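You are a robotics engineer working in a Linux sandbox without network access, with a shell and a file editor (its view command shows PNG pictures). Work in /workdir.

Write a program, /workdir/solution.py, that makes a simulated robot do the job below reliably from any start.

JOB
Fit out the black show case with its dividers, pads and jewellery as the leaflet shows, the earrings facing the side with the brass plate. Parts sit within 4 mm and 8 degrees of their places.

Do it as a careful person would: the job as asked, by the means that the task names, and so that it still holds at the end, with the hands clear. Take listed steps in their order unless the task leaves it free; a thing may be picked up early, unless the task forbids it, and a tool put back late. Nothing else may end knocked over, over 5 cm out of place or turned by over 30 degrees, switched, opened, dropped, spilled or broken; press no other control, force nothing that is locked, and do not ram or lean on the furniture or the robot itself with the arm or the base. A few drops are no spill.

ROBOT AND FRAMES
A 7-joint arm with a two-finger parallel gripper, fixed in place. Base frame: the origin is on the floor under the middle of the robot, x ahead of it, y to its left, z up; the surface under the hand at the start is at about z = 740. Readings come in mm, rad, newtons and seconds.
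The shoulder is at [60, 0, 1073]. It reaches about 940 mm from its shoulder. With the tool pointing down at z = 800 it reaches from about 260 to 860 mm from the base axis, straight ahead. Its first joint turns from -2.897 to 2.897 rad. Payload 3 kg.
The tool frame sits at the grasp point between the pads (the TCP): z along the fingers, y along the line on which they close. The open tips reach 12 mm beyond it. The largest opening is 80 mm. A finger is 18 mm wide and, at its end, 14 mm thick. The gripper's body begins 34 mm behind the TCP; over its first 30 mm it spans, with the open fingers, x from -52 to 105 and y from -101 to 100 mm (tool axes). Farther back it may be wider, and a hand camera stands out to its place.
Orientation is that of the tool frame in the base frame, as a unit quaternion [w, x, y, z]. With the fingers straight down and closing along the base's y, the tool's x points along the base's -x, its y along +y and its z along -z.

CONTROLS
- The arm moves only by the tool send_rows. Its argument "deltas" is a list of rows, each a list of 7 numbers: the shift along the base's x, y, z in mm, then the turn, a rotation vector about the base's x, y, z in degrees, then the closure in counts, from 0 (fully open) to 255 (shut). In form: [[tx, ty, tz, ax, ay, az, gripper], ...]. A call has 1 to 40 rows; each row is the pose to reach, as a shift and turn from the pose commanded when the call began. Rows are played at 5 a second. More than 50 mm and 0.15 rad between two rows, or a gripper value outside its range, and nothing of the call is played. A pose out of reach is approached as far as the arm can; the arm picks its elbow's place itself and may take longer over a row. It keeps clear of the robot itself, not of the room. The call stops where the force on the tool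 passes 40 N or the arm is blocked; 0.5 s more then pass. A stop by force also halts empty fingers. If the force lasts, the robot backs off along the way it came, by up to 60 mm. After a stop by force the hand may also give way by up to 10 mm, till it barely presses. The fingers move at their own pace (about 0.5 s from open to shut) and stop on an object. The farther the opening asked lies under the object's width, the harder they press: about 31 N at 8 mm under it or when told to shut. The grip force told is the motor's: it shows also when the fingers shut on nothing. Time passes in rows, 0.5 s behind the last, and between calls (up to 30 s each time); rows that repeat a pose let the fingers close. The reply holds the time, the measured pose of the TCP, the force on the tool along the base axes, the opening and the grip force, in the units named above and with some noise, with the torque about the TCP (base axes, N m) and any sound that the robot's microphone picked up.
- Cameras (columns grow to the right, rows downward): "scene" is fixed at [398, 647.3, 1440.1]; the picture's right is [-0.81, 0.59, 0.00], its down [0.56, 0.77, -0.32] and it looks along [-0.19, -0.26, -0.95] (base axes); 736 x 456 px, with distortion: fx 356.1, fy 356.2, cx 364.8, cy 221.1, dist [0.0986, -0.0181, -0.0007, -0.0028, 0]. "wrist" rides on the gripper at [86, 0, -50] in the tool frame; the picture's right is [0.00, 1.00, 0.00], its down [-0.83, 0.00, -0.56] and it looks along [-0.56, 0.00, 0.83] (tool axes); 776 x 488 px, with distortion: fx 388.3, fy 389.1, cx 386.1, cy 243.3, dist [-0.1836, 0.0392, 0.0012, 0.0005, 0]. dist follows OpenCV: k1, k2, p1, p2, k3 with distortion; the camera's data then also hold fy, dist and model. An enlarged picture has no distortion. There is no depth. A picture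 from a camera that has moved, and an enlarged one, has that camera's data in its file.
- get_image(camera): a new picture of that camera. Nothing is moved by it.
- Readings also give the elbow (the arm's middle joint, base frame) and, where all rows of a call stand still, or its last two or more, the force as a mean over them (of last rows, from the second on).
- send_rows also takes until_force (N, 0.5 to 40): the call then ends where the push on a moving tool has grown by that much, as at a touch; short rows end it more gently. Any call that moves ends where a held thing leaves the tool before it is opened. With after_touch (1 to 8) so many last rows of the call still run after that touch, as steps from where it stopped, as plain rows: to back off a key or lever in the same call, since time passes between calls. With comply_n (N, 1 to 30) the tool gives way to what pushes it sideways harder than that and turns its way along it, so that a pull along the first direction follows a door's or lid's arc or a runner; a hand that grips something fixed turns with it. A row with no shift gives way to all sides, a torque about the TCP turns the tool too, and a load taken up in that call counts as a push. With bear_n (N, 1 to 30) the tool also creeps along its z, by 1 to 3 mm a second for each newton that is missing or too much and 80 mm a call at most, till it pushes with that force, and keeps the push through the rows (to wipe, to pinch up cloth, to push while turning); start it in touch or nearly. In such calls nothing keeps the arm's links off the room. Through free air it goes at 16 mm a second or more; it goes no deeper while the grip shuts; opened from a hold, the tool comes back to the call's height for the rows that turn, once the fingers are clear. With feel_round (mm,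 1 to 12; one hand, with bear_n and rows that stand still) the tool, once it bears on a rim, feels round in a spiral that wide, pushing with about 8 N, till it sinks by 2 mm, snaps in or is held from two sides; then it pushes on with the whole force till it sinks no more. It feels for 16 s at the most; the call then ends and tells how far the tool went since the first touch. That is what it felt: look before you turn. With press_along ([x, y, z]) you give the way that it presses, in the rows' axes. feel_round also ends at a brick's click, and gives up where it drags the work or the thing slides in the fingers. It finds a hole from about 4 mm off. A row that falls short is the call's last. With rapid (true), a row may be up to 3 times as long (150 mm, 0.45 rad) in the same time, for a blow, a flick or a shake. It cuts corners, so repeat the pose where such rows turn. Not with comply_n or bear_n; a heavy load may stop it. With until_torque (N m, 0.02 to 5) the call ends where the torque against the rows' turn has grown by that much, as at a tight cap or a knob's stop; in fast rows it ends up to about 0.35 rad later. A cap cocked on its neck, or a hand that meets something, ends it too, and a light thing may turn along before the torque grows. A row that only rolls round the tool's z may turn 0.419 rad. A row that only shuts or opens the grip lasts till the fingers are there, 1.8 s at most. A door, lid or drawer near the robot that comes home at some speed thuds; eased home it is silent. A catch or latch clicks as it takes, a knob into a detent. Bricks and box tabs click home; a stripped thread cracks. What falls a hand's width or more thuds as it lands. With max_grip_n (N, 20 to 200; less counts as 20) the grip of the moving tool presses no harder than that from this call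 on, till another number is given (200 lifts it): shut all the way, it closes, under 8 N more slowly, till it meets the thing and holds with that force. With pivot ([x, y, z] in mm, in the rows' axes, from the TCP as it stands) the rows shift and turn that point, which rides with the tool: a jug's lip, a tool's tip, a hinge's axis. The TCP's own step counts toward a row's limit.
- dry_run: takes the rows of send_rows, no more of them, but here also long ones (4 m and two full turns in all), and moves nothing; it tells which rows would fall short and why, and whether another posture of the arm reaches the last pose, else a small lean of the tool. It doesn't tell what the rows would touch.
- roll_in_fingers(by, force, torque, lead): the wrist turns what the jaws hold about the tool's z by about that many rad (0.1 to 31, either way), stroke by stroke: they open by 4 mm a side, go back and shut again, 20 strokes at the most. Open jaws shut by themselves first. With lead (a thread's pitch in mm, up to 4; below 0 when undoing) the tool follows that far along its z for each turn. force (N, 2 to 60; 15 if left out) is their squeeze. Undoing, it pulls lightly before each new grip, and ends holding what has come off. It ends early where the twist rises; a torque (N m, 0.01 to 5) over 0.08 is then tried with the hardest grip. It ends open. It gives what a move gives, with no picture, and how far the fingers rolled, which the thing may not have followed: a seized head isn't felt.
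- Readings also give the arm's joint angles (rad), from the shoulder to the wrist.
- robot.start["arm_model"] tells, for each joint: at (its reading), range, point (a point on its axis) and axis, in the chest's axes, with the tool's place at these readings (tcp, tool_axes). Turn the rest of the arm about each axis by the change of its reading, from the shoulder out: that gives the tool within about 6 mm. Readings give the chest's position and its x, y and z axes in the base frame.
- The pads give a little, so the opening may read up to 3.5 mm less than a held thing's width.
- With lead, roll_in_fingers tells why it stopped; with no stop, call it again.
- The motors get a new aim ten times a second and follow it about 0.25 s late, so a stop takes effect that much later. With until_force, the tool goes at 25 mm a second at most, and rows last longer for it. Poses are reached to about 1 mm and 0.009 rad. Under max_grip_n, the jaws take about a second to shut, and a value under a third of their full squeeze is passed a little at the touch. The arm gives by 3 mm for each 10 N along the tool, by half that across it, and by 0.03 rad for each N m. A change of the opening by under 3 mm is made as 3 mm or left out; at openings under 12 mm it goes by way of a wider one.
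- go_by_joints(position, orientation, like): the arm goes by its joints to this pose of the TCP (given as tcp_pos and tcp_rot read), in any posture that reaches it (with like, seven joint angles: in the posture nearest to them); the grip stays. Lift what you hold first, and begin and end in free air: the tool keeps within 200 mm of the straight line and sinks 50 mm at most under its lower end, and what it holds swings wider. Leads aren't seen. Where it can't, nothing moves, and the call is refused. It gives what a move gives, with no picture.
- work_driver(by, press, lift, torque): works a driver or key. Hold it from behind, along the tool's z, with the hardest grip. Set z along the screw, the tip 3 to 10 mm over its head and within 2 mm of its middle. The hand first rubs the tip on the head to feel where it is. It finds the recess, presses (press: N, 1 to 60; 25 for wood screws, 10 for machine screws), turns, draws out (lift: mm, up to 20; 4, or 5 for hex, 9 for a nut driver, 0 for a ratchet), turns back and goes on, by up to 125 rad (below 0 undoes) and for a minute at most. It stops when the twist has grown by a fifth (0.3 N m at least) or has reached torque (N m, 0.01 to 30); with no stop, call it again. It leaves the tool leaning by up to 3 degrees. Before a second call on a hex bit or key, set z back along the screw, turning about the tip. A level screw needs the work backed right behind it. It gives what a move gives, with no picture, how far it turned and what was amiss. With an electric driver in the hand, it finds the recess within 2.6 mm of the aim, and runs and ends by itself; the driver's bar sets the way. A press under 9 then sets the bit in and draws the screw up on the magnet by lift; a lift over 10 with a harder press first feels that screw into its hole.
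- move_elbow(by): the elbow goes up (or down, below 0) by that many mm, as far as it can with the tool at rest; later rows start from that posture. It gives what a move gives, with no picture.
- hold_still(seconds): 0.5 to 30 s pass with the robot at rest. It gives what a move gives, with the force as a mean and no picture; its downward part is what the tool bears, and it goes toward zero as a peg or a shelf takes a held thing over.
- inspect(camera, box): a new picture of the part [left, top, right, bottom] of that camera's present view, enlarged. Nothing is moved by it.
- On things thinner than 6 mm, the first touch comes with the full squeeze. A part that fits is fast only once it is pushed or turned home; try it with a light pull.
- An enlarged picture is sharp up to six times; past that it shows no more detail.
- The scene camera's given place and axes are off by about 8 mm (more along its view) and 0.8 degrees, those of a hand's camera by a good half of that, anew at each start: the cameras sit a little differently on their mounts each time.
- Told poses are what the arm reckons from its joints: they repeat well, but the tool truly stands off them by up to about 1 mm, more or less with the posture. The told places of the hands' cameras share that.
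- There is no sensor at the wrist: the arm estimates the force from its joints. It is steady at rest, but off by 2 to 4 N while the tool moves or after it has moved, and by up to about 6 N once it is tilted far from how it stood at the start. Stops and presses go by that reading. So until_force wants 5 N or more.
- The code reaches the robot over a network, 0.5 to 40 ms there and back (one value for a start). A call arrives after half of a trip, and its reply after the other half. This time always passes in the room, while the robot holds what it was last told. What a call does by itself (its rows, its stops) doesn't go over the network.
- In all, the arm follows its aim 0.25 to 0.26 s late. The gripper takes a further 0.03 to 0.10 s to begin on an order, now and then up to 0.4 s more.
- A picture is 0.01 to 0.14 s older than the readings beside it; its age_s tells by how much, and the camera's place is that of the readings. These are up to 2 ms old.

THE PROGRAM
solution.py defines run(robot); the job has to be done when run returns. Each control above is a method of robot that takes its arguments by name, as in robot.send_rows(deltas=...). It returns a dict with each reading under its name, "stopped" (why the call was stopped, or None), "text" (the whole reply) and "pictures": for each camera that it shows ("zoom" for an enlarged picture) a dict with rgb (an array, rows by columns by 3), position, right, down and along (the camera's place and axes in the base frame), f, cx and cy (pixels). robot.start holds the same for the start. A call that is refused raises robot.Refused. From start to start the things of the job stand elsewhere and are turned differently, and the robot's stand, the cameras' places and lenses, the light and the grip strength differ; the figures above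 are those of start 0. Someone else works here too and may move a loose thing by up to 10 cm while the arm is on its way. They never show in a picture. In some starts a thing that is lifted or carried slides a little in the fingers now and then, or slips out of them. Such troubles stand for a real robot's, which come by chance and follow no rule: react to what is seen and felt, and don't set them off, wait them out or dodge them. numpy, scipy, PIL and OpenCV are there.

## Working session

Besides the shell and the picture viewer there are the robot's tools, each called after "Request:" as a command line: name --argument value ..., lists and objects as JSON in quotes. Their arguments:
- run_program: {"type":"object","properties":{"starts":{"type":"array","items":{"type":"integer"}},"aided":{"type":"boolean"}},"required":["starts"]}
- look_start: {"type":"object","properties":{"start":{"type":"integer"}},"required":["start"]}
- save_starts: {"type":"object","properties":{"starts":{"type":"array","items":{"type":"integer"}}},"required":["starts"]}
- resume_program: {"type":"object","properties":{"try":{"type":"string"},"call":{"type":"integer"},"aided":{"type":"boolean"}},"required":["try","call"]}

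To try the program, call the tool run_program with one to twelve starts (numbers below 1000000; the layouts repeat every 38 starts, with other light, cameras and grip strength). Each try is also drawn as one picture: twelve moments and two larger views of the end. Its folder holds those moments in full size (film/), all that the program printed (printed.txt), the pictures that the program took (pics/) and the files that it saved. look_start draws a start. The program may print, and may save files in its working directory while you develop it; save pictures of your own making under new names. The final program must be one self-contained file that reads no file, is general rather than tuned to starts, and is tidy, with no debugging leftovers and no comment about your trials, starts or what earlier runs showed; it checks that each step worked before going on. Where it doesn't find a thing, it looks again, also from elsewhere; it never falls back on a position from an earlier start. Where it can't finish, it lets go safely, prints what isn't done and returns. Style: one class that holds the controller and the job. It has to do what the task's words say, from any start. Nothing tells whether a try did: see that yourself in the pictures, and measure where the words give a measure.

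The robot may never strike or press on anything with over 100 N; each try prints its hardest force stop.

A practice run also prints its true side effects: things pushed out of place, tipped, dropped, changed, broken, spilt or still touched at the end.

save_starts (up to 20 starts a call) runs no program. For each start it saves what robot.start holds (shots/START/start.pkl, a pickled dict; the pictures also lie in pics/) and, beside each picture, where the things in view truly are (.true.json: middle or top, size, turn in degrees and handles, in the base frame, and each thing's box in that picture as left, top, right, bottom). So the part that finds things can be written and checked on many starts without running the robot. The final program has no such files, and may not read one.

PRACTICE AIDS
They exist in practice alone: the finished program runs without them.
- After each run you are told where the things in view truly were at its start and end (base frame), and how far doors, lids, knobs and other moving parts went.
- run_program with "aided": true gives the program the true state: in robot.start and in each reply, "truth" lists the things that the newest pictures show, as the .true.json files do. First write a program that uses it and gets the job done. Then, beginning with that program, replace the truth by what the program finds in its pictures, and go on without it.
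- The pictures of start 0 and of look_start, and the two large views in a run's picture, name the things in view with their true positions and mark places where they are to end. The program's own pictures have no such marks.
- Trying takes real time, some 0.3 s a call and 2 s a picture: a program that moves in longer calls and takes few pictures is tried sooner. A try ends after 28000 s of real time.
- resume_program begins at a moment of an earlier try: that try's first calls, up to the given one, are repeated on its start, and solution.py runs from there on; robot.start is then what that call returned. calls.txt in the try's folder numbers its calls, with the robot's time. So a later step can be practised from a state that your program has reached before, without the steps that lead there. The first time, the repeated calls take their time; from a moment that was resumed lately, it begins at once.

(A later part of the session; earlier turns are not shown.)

View /workdir/w/m.png

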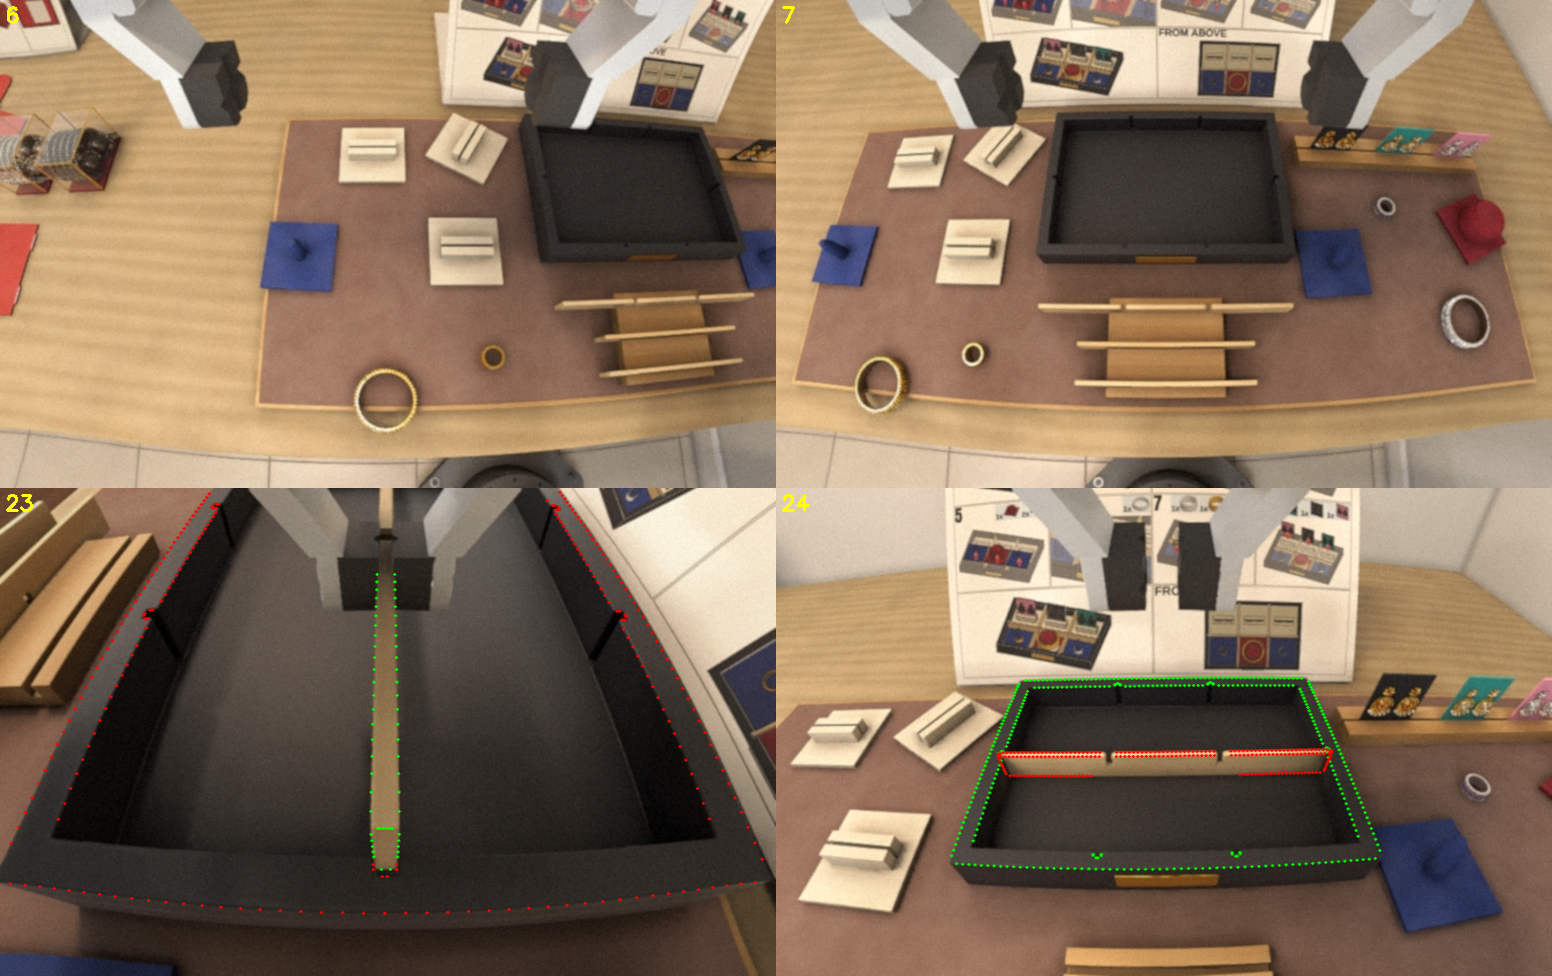

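```bash
cd /workdir && ls -la . src w && wc -l src/*.py && cat src/a_geometry.py
```

```text
.:
total 104
drwxr-xr-x  8 agent agent  4096 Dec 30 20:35 .
drwxr-xr-x 22 root  root   4096 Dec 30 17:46 ..
drwxr-xr-x  2 agent agent  4096 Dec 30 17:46 pics
drwxr-xr-x 22 agent agent  4096 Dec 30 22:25 runs
drwxr-xr-x 40 agent agent  4096 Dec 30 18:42 shots
-rw-r--r--  1 agent agent 70916 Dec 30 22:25 solution.py
drwxr-xr-x  2 agent agent  4096 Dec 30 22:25 src
drwxr-xr-x  3 agent agent  4096 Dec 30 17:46 start0
drwxr-xr-x  2 agent agent  4096 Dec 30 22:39 w

src:
total 80
drwxr-xr-x 2 agent agent  4096 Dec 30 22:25 .
drwxr-xr-x 8 agent agent  4096 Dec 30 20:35 ..
-rw-r--r-- 1 agent agent 16316 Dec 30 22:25 a_geometry.py
-rw-r--r-- 1 agent agent 13790 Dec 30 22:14 b_vision.py
-rw-r--r-- 1 agent agent  9202 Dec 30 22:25 c_arm.py
-rw-r--r-- 1 agent agent 15441 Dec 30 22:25 d_find.py
-rw-r--r-- 1 agent agent 10884 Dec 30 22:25 e_job.py

w:
total 117816
drwxr-xr-x 2 agent agent    4096 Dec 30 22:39 .
drwxr-xr-x 8 agent agent    4096 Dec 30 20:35 ..
-rw-r--r-- 1 agent agent   65633 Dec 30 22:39 _all.py
-rw-r--r-- 1 agent agent     813 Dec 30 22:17 a.txt
-rw-r--r-- 1 agent agent     927 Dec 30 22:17 b.txt
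-rw-r--r-- 1 agent agent    2444 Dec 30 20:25 base.py
-rw-r--r-- 1 agent agent     997 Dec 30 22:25 build.py
-rw-r--r-- 1 agent agent    1751 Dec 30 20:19 cal.py
-rw-r--r-- 1 agent agent    2240 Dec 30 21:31 collect.py
-rw-r--r-- 1 agent agent    5029 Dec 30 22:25 dev.py
-rw-r--r-- 1 agent agent    1147 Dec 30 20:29 geo.py
-rw-r--r-- 1 agent agent    4150 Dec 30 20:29 geo2.py
-rw-r--r-- 1 agent agent    1167 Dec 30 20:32 geo3.py
-rw-r--r-- 1 agent agent    5197 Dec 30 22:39 lib.py
-rw-r--r-- 1 agent agent 2262186 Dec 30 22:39 m.png
-rw-r--r-- 1 agent agent 1380712 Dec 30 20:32 m2.png
-rw-r--r-- 1 agent agent     148 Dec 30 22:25 main.py
-rw-r--r-- 1 agent agent     665 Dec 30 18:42 mont.py
-rw-r--r-- 1 agent agent     256 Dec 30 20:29 mount2.npy
-rw-r--r-- 1 agent agent 1698437 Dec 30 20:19 o0.png
-rw-r--r-- 1 agent agent 1907857 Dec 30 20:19 o1.png
-rw-r--r-- 1 agent agent 1908048 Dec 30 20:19 o2.png
-rw-r--r-- 1 agent agent 1849968 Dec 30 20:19 o3.png
-rw-r--r-- 1 agent agent 1916927 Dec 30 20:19 o4.png
-rw-r--r-- 1 agent agent 1872286 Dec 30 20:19 o5.png
-rw-r--r-- 1 agent agent 1614029 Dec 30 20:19 o6.png
-rw-r--r-- 1 agent agent 1715318 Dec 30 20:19 o7.png
-rw-r--r-- 1 agent agent 1673039 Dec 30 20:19 o8.png
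-rw-r--r-- 1 agent agent 1481094 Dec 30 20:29 o_blue0.png
-rw-r--r-- 1 agent agent 1493190 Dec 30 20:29 o_blue1.png
-rw-r--r-- 1 agent agent 1502305 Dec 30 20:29 o_blue2.png
-rw-r--r-- 1 agent agent 1505115 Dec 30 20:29 o_blue3.png
-rw-r--r-- 1 agent agent 1446585 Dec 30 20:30 o_card0.png
-rw-r--r-- 1 agent agent 1613460 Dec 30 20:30 o_card1.png
-rw-r--r-- 1 agent agent 1611524 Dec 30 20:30 o_card2.png
-rw-r--r-- 1 agent agent 1631107 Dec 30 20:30 o_card3.png
-rw-r--r-- 1 agent agent 1616943 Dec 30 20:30 o_crack0.png
-rw-r--r-- 1 agent agent 1671202 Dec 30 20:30 o_crack1.png
-rw-r--r-- 1 agent agent 1455169 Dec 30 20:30 o_crack2.png
-rw-r--r-- 1 agent agent 1622051 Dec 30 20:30 o_crack3.png
-rw-r--r-- 1 agent agent 1615233 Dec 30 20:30 o_crack4.png
-rw-r--r-- 1 agent agent 1633825 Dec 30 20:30 o_crack5.png
-rw-r--r-- 1 agent agent 1543495 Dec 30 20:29 o_cream0.png
-rw-r--r-- 1 agent agent 1553184 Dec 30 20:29 o_cream1.png
-rw-r--r-- 1 agent agent 1539686 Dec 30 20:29 o_cream2.png
-rw-r--r-- 1 agent agent 1559245 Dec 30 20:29 o_cream3.png
-rw-r--r-- 1 agent agent 1630489 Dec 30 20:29 o_gban0.png
-rw-r--r-- 1 agent agent 1658904 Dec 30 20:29 o_gban1.png
-rw-r--r-- 1 agent agent 1627126 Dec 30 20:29 o_gban2.png
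-rw-r--r-- 1 agent agent 1632992 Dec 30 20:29 o_gban3.png
-rw-r--r-- 1 agent agent 1491245 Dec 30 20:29 o_gring0.png
-rw-r--r-- 1 agent agent 1493671 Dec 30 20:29 o_gring1.png
-rw-r--r-- 1 agent agent 1493197 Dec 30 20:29 o_gring2.png
-rw-r--r-- 1 agent agent 1510759 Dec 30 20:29 o_gring3.png
-rw-r--r-- 1 agent agent 1490705 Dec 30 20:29 o_long0.png
-rw-r--r-- 1 agent agent 1505560 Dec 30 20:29 o_long1.png
-rw-r--r-- 1 agent agent 1650237 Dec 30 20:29 o_long2.png
-rw-r--r-- 1 agent agent 1732020 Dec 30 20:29 o_long3.png
-rw-r--r-- 1 agent agent 1517578 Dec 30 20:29 o_long4.png
-rw-r--r-- 1 agent agent 1490861 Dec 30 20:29 o_rack0.png
-rw-r--r-- 1 agent agent 1508672 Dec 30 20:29 o_rack1.png
-rw-r--r-- 1 agent agent 1654376 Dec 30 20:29 o_rack2.png
-rw-r--r-- 1 agent agent 1736155 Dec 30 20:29 o_rack3.png
-rw-r--r-- 1 agent agent 1520141 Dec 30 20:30 o_rack4.png
-rw-r--r-- 1 agent agent 1498504 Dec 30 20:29 o_red0.png
-rw-r--r-- 1 agent agent 1531849 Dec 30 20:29 o_red1.png
-rw-r--r-- 1 agent agent 1503174 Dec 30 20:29 o_red2.png
-rw-r--r-- 1 agent agent 1574508 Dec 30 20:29 o_red3.png
-rw-r--r-- 1 agent agent 1586160 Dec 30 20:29 o_sban0.png
-rw-r--r-- 1 agent agent 1619062 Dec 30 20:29 o_sban1.png
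-rw-r--r-- 1 agent agent 1641787 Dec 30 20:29 o_sban2.png
-rw-r--r-- 1 agent agent 1633653 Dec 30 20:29 o_sban3.png
-rw-r--r-- 1 agent agent 1489055 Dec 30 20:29 o_short0.png
-rw-r--r-- 1 agent agent 1505002 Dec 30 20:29 o_short1.png
-rw-r--r-- 1 agent agent 1650382 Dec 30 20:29 o_short2.png
-rw-r--r-- 1 agent agent 1732905 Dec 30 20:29 o_short3.png
-rw-r--r-- 1 agent agent 1516939 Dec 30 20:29 o_short4.png
-rw-r--r-- 1 agent agent    3516 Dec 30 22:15 poses13.pkl
-rw-r--r-- 1 agent agent    3516 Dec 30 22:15 poses17.pkl
-rw-r--r-- 1 agent agent    3516 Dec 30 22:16 poses38.pkl
-rw-r--r-- 1 agent agent    3516 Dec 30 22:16 poses41.pkl
-rw-r--r-- 1 agent agent    3516 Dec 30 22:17 poses42.pkl
-rw-r--r-- 1 agent agent    3516 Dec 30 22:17 poses44.pkl
-rw-r--r-- 1 agent agent    3516 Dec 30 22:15 poses49.pkl
-rw-r--r-- 1 agent agent    3516 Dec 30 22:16 poses54.pkl
-rw-r--r-- 1 agent agent    3516 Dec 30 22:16 poses60.pkl
-rw-r--r-- 1 agent agent    3516 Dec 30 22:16 poses62.pkl
-rw-r--r-- 1 agent agent    3516 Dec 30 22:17 poses64.pkl
-rw-r--r-- 1 agent agent    3516 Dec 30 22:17 poses70.pkl
-rw-r--r-- 1 agent agent 3888406 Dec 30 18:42 sc0.png
-rw-r--r-- 1 agent agent 3702960 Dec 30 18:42 sc12.png
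-rw-r--r-- 1 agent agent 3597938 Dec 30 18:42 sc24.png
-rw-r--r-- 1 agent agent  646493 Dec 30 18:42 sc36.png
-rw-r--r-- 1 agent agent     284 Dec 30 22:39 show.py
-rw-r--r-- 1 agent agent     666 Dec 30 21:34 t1.py
-rw-r--r-- 1 agent agent     546 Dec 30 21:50 t2.py
-rw-r--r-- 1 agent agent    1424 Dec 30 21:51 t3.py
-rw-r--r-- 1 agent agent    1348 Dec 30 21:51 t4.py
-rw-r--r-- 1 agent agent    1942 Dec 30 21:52 t5.py
-rw-r--r-- 1 agent agent    2281 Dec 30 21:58 t6.py
-rw-r--r-- 1 agent agent     685 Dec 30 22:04 t7.py
-rw-r--r-- 1 agent agent    1224 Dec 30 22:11 t8.py
-rw-r--r-- 1 agent agent    2306 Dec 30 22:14 t9.py
-rw-r--r-- 1 agent agent     252 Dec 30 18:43 tr.py
-rw-r--r-- 1 agent agent    4108 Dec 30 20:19 v0.py
-rw-r--r-- 1 agent agent 3792945 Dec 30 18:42 wr0.png
-rw-r--r-- 1 agent agent 3592694 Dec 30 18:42 wr12.png
-rw-r--r-- 1 agent agent 3688230 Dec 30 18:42 wr24.png
-rw-r--r-- 1 agent agent  629042 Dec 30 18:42 wr36.png
  387 src/a_geometry.py
  249 src/b_vision.py
  179 src/c_arm.py
  276 src/d_find.py
  218 src/e_job.py
 1309 total
"""Fits out the black show case with dividers, pads and jewellery as its leaflet shows.

The parts are found with the hand camera, first by colour and outline and then by fitting the
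edges of their shapes. A held part and its place are measured in one picture just before the
part goes in. Lengths are in mm and angles in rad; a pose is a 4 x 4 matrix.
"""
from itertools import product
from types import SimpleNamespace

import cv2
import numpy as np
from scipy.ndimage import gaussian_filter1d
from scipy.optimize import least_squares
from scipy.spatial.transform import Rotation

DEG = np.pi / 180
UP = np.array([0.0, 0.0, 1.0])
TOOL_DOWN = np.diag([-1.0, 1.0, -1.0])


# ---------------------------------------------------------------- poses

def turn(vector):
    return Rotation.from_rotvec(vector).as_matrix()


def turn_vector(matrix):
    return Rotation.from_matrix(matrix[:3, :3]).as_rotvec()


def pose_of(position=(0, 0, 0), axes=np.eye(3)):
    pose = np.eye(4)
    pose[:3, :3], pose[:3, 3] = axes, position
    return pose


def flat(x, y, z, yaw=0.0):
    return pose_of((x, y, z), turn(UP * yaw))


def twist(six):
    return pose_of(six[:3], turn(six[3:6]))


def inverse(pose):
    return pose_of(-pose[:3, :3].T @ pose[:3, 3], pose[:3, :3].T)


def carry(pose, points):
    return np.asarray(points, float) @ pose[:3, :3].T + pose[:3, 3]


def shifted(pose, shift):
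    return pose_of(pose[:3, 3] + shift, pose[:3, :3])


def heading(vector):
    return np.arctan2(vector[1], vector[0])


def tilt_of(pose):
    return np.arccos(np.clip(pose[2, 2], -1, 1))


def levelled(pose):
    return flat(*pose[:3, 3], heading(pose[:3, 0]))


def unit(vectors):
    return vectors / (np.linalg.norm(vectors, axis=-1, keepdims=True) + 1e-12)


def swing(start, end):
    """The rotation vector of the shortest turn from one direction to another."""
    axis = np.cross(start, end)
    return unit(axis) * np.arctan2(np.linalg.norm(axis), np.dot(start, end))


def tool_axes(yaw, lean=0.0):
    """Fingers down with the camera looking towards yaw; a lean swings the tips that way."""
    return turn(UP * yaw) @ turn([0, -lean, 0]) @ TOOL_DOWN


# ---------------------------------------------------------------- shapes
# A solid is a row [normal, offset] for each of its faces. An edge sample is a row of its
# point, its tangent and the normals of the two faces that meet there.

def box(low, high):
    return np.c_[np.vstack([np.eye(3), -np.eye(3)]), np.r_[high, -np.array(low, float)]]


def prism(radius, bottom, top):
    angles = np.arange(12) * np.pi / 6
    walls = np.c_[np.cos(angles), np.sin(angles), np.zeros(12), np.full(12, radius)]
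    return np.vstack([walls, [0, 0, 1, top], [0, 0, -1, -bottom]])


def line(start, end, normal, other, spacing=4.0):
    start, end = np.array(start, float), np.array(end, float)
    count = max(2, round(np.linalg.norm(end - start) / spacing))
    steps = (np.arange(count)[:, None] + 0.5) / count
    return np.c_[start + (end - start) * steps,
                 np.tile(np.r_[unit(end - start), normal, other], (count, 1))]


def box_edges(low, high, spacing=4.0, foot=True):
    corners, edges = np.array([low, high], float), []
    for along, first, second in product(range(3), (0, 1), (0, 1)):
        a, b = [axis for axis in range(3) if axis != along]
        if b == 2 and second == 0 and not foot:
            continue
        start, end = corners[0].copy(), corners[1].copy()
        start[a] = end[a] = corners[first, a]
        start[b] = end[b] = corners[second, b]
        trim = (end - start) * 0.08 if end[along] - start[along] < 12 else unit(end - start)
        edges.append(line(start + trim, end - trim, np.eye(3)[a] * (2 * first - 1),
                          np.eye(3)[b] * (2 * second - 1), spacing))
    return np.vstack(edges)


def rectangle(half_x, half_y, frame, spacing):
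    """The edges of a rectangle that is drawn on the frame's plane."""
    corners = carry(frame, [(x * half_x, y * half_y, 0) for x, y in ((-1, -1), (1, -1), (1, 1), (-1, 1))])
    return np.vstack([line(corners[k - 1], corners[k], frame[:3, 2], frame[:3, 2], spacing) for k in range(4)])


def circle(radius, z, normal, other, count=36):
    """Normals are given as (outward, upward)."""
    angles = np.arange(count) * 2 * np.pi / count
    out = np.c_[np.cos(angles), np.sin(angles), np.zeros(count)]
    return np.c_[out * radius + UP * z, np.cross(UP, out),
                 out * normal[0] + UP * normal[1], out * other[0] + UP * other[1]]


def cone_outline(cone, eye):
    """The two lines along which a cone (radius, z, radius, z) is seen to end."""
    r0, z0, r1, z1 = cone
    reach = (r0 + (r1 - r0) * (eye[2] - z0) / (z1 - z0)) / max(np.hypot(*eye[:2]), 1e-6)
    edges = [np.zeros((0, 12))]
    for side in (1, -1) if abs(reach) < 0.9 else ():
        angle = heading(eye) + side * np.arccos(reach)
        out = np.array([np.cos(angle), np.sin(angle), 0])
        edges.append(line(out * r0 + UP * z0, out * r1 + UP * z1, unit(eye), unit(eye), 2.5))
    return np.vstack(edges)


def shape(kind, half, height, solids, edges, cones=(), turns=1, outline=None, bore=0.0):
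    """The origin is under the middle of the foot.

    turns counts the yaws that look alike (0 for a band); the outline is what shows from above.
    """
    outline = rectangle(*half, flat(0, 0, height), 3) if outline is None else outline
    return SimpleNamespace(kind=kind, half=np.array(half, float), height=height, solids=solids,
                           edges=np.vstack(edges), cones=cones, turns=turns, outline=outline, bore=bore)


def case_shape():
    (x, y), (a, b), top = CASE_OUTER, CASE_INNER, CASE_HEIGHT
    solids, edges = [box((-x, -y, 0), (x, y, CASE_FLOOR))], []
    slots = [(s * a, 0, (s, 0, 0)) for s in (1, -1)]
    slots += [(q * PITCH / 2, s * b, (0, s, 0)) for s, q in product((1, -1), repeat=2)]
    for s in (1, -1):
        solids += [box((min(s * a, s * x), -y, 0), (max(s * a, s * x), y, top)),
                   box((-x, min(s * b, s * y), 0), (x, max(s * b, s * y), top))]
        edges += [line((3 - x, s * y, top), (x - 3, s * y, top), UP, UP),
                  line((s * x, 3 - y, top), (s * x, y - 3, top), UP, UP)]
        for u, v in ((3 - a, -45), (-35, 35), (45, a - 3)):
            edges.append(line((u, s * b, top), (v, s * b, top), (0, -s, 0), (0, -s, 0)))
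        for u, v in ((3 - b, -5), (5, b - 3)):
            edges.append(line((s * a, u, top), (s * a, v, top), (-s, 0, 0), (-s, 0, 0)))
    for u, v, out in slots:
        mouth, out = np.array([u, v, top]), np.array(out, float)
        side = np.cross(UP, out)
        edges.append(line(mouth + 3.9 * out - side, mouth + 3.9 * out + side, UP, UP))
        edges += [line(mouth + s * side + out, mouth + s * side + 3 * out, UP, UP)
                  for s in (2.3, -2.3)]
    return shape("case", CASE_OUTER, top, solids, edges, turns=2)


def divider_shape(kind, half, notches):
    low, high = (-half, -2, 0), (half, 2, DIVIDER_HEIGHT)
    edges = box_edges(low, high, 3.0)
    edges = edges[(edges[:, 2] > 1) | (np.abs(edges[:, 0]) > 54)]
    for x in notches:
        edges = edges[np.abs(edges[:, 0] - x) > 4.5]
    ends = [line((s * half, -1.2, high[2]), (s * half, 1.2, high[2]), UP, (s, 0, 0), 0.4)
            for s in (1, -1)]
    return shape(kind, (half, 2), DIVIDER_HEIGHT, [box(low, high)], [edges, *ends], turns=2)


def pad_shape(kind, height, solids, edges, cones=(), turns=4):
    low, high = (-PAD_HALF, -PAD_HALF, 2.0), (PAD_HALF, PAD_HALF, PAD_TOP)
    return shape(kind, (PAD_HALF, PAD_HALF), height, [box(low, high), *solids],
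                 [box_edges(low, high, 3.0), *edges], cones, turns,
                 rectangle(PAD_HALF, PAD_HALF, flat(0, 0, PAD_TOP), 3))


def cream_shape():
    bars = [((-27, a, PAD_TOP), (27, b, 19)) for a, b in ((1.42, 9.95), (-9.95, -1.42))]
    return pad_shape("cream", 19, [box(*bar) for bar in bars],
                     [box_edges(*bar, 3.0, foot=False) for bar in bars], turns=2)


def band_shape(kind, inner, lip, outer, height):
    top = [circle(lip, height, (0, 1), (0, 1)), circle(inner, height, (0, 1), (0, 1))]
    foot = [circle(inner, 0, (-1, 0), (-1, 0))] + [circle(outer, 0, (1, 0), (1, 0))] * (lip == outer)
    return shape(kind, (outer, outer), height, [prism(outer, 0, height)], top + foot, turns=0,
                 outline=np.vstack(top), bore=inner)


def card_shape():
    """The earrings hang on the side of -y."""
    low, high = (-25, -1, 0), (25, 1, 64)
    ends = [line((s * 25, -0.6, z), (s * 25, 0.6, z), UP * (z - 1) / 63, (s, 0, 0), 0.3)
            for s, z in product((1, -1), (0, 64))]
    return shape("card", (25, 1), 64, [box(low, high)], [box_edges(low, high, 3.0), *ends])


def slab_shape(kind, half_x, half_y, height):
    low, high = (-half_x, -half_y, 0), (half_x, half_y, height)
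    return shape(kind, (half_x, half_y), height, [box(low, high)], [box_edges(low, high, foot=False)], turns=2)


def card_holder_shape():
    bars = [((-124.8, a, 0), (124.8, b, 14)) for a, b in ((1.5, 18), (-18, -1.5))]
    return shape("card holder", (124.8, 18), 14, [box(*bar) for bar in bars],
                 [box_edges(*bar) for bar in bars], turns=2)


def board_shape():
    cloth = rectangle(415.8, 165.8, flat(0, 0, BOARD_HEIGHT), 8)
    return shape("board", (420, 170), BOARD_HEIGHT, [box((-420, -170, 0), (420, 170, BOARD_HEIGHT))],
                 [cloth], turns=2, outline=cloth)


def leaflet_shape():
    sheet = pose_of((0, 0, 136), turn([60 * DEG, 0, 0]))
    wedge = np.vstack([box((-212, -80, 0), (212, 110, 268)), [*sheet[:3, 2], sheet[:3, 2] @ sheet[:3, 3]]])
    return shape("leaflet", (210, 80), 268, [wedge],
                 [rectangle(210, 150.5, sheet, 10), rectangle(49, 33.5, sheet @ flat(100.7, -104.5, 0), 5)])


CASE_OUTER, CASE_INNER, CASE_HEIGHT, CASE_FLOOR = (128.85, 88.85), (117.95, 77.95), 30.0, 5.0
PITCH, DIVIDER_HEIGHT, PAD_HALF, PAD_TOP = 80.0, 22.0, 37.33, 5.4
TABLE_Z, BOARD_HEIGHT = 740.0, 9.0

CASE = case_shape()
LONG = divider_shape("long", 121.35, (-PITCH / 2, PITCH / 2))
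SHORT = divider_shape("short", 81.4, ())
CREAM = cream_shape()
BLUE = pad_shape("blue", 41.5, [prism(7.6, PAD_TOP, 31), prism(5.5, 31, 41.5)],
                 [circle(4.05, 41.5, (0, 1), (0, 1), 10)], [(7.6, 8, 7.6, 30), (7.25, 32, 4.4, 40.5)])
RED = pad_shape("red", 38.3, [prism(23.9, PAD_TOP, 33.2), prism(21, 33.2, 38.3)],
                [circle(23.9, 33.2, (0.7, 0.7), (1, 0)), circle(19.9, 38.3, (0, 1), (0, 1))],
                [(23.9, 8, 23.9, 32)])
RING = band_shape("ring", 8.8, 11.1, 11.1, 8.8)
BANGLE = band_shape("bangle", 25.3, 27.1, 29.3, 11.8)
CARD = card_shape()
DIVIDER_HOLDER = slab_shape("divider holder", 55, 47, 12)
CARD_HOLDER = card_holder_shape()
BOARD = board_shape()
LEAFLET = leaflet_shape()


def alike(form, pose, other):
    """The pose that shows the shape as this one does and is turned most like the other."""
    yaw = heading((inverse(pose) @ other)[:3, 0])
    pitch = 2 * np.pi / (form.turns or 3600)
    return pose @ flat(0, 0, 0, round(yaw / pitch) * pitch)


def placed(solid, pose, grow=0.0):
    normals = solid[:, :3] @ pose[:3, :3].T
    return np.c_[normals, solid[:, 3] + normals @ pose[:3, 3] + grow]


def joined(form, others):
    """A shape together with others, each given with its pose in the first one's axes."""
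    edges, solids = [form.edges], list(form.solids)
    for other, pose in others:
        turned = (other.edges.reshape(-1, 4, 3) @ pose[:3, :3].T).reshape(-1, 12)
        turned[:, :3] += pose[:3, 3]
        edges.append(turned[other.edges[:, 2] == other.height])
        solids += [placed(solid, pose) for solid in other.solids]
    return shape(form.kind, form.half, form.height, solids, edges)


def gap(points, solids):
    """How far the points stay outside of all the solids; below zero where one is inside."""
    return min(((points @ s[:, :3].T - s[:, 3]).max(1).min() for s in solids), default=np.inf)


def hidden(eye, points, solids):
    """Which points have one of the solids between them and the eye."""
    rays, covered = points - eye, np.zeros(len(points), bool)
    for solid in solids:
        rate = rays @ solid[:, :3].T + 1e-9
        at = (solid[:, 3] - solid[:, :3] @ eye) / rate
        enter = np.where(rate < 0, at, 0).max(1)
        covered |= (enter < np.where(rate > 0, at, 1).min(1)) & (enter < 1)
    return covered


# ---------------------------------------------------------------- the hand, in the tool's axes

def finger_boxes(opening):
    boxes = []
    for x, thick, back, front in ((9, 14.5, -9, 12), (10, 22, -22, -9), (12, 30, -36, -22)):
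        near, far = opening / 2, opening / 2 + thick
        boxes += [((-x, near, back), (x, far, front)), ((-x, -far, back), (x, -near, front))]
    return boxes


def skin(low, high, spacing):
    """Points all over the outside of a box."""
    grid = np.meshgrid(*[np.linspace(a, b, int((b - a) / spacing) + 2) for a, b in zip(low, high)])
    points = np.stack(grid, -1).reshape(-1, 3)
    return points[((points == low) | (points == high)).any(1)]


HAND_BODY = np.vstack([skin((-52, -101, -110), (52, 101, -34), 12),
                       skin((52, -45, -110), (105, 45, -34), 12),
                       skin((-70, -70, -280), (70, 70, -110), 35)])
LEANS = np.array([0, 8, -8, 16, -16, 24, -24, 32, -32, 40, -40]) * DEG


def finger_points(opening):
    return np.vstack([skin(low, high, 3.5 if high[2] > 0 else 6) for low, high in finger_boxes(opening)])


def grips(yaws, width, tips, offsets=(0,), stiffness=1.0, spare=False):
    """Ways to hold a shape: poses of the tool in its axes, with the fingertips down to a height."""
    found = []
    for yaw, offset, lean in product(yaws, offsets, LEANS):
        axes = tool_axes(yaw * DEG, lean)
        touch = carry(flat(0, 0, 0, yaw * DEG), (-offset, 0, tips + 4 * np.cos(lean) + 9 * abs(np.sin(lean))))
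        found.append(SimpleNamespace(pose=pose_of(touch - 8 * axes[:, 2], axes), width=width, spare=spare,
                                     cost=stiffness * (lean / (16 * DEG)) ** 2))
    return found


# Dividers are held off their middle, so that the camera sees their near end. A spare grip
# serves only to move a thing to where it is easier to take.
ALL_ROUND = range(0, 360, 15)
GRIPS = {
    "long": grips((0, 180), 4, 10, (52,), 3),
    "short": grips((0, 180), 4, 10, (16,), 3),
    "cream": grips((0, 180), 19.9, 7.5) + grips((90, 270), 54, 7.5, spare=True),
    "blue": grips(ALL_ROUND, 15.2, 13),
    "red": grips(ALL_ROUND, 47.8, 20),
    "bangle": grips(ALL_ROUND, 57, 4, stiffness=3),
    "ring": grips(ALL_ROUND, 22.2, 1.8, stiffness=3),
    "card": grips((0, 180), 2, 51),
    "card holder": grips((0, 180), 36, 3, range(-105, 106, 15)),
}


# ---------------------------------------------------------------- the leaflet's steps

def step(form, colour, x, y, z, mouth, yaw=0.0, drop=0.0, play=0.3):
    """A part's seat in the case's axes; the brass plate is at -y.

    The part meets what guides it mouth above its seat, and is let go drop above it.
    """
    return SimpleNamespace(form=form, colour=colour, seat=flat(x, y, CASE_FLOOR + z, yaw),
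                           mouth=mouth, drop=drop, play=play)


RIM = CASE_HEIGHT - CASE_FLOOR
STEPS = (
    step(LONG, "pale wood", 0, 0, 0, RIM, play=0.2),
    *[step(SHORT, "pale wood", x, 0, 0, RIM, 90 * DEG, play=0.2) for x in (-40, 40)],
    *[step(CREAM, "cream", x, 40, 0, RIM) for x in (-80, 0, 80)],
    step(BLUE, "blue", -80, -40, 0, RIM),
    step(RED, "red", 0, -40, 0, RIM),
    step(BLUE, "blue", 80, -40, 0, RIM),
    step(BANGLE, "silver", 0, -40, PAD_TOP, RED.height - PAD_TOP, drop=14.5, play=0.7),
    step(RING, "gold", -80, -40, PAD_TOP, BLUE.height - PAD_TOP, drop=2, play=0.4),
    step(BANGLE, "gold", 0, -40, PAD_TOP + 12, RED.height - PAD_TOP - 12, drop=2.5, play=0.7),
    step(RING, "silver", 80, -40, PAD_TOP, BLUE.height - PAD_TOP, drop=2, play=0.4),
    *[step(CARD, colour, x, 40, PAD_TOP, CREAM.height - PAD_TOP, play=0.25)
      for colour, x in (("black", 0), ("teal", 80), ("pink", -80))],
)

# Where the camera is aimed to see the whole board, given from the case as the robot sees it.
SURVEY = ((-290, -100), (0, -100), (290, -100))
WIDER_SURVEY = ((420, 30), (140, -190), (-140, -190), (-420, 30), (0, 20))
```

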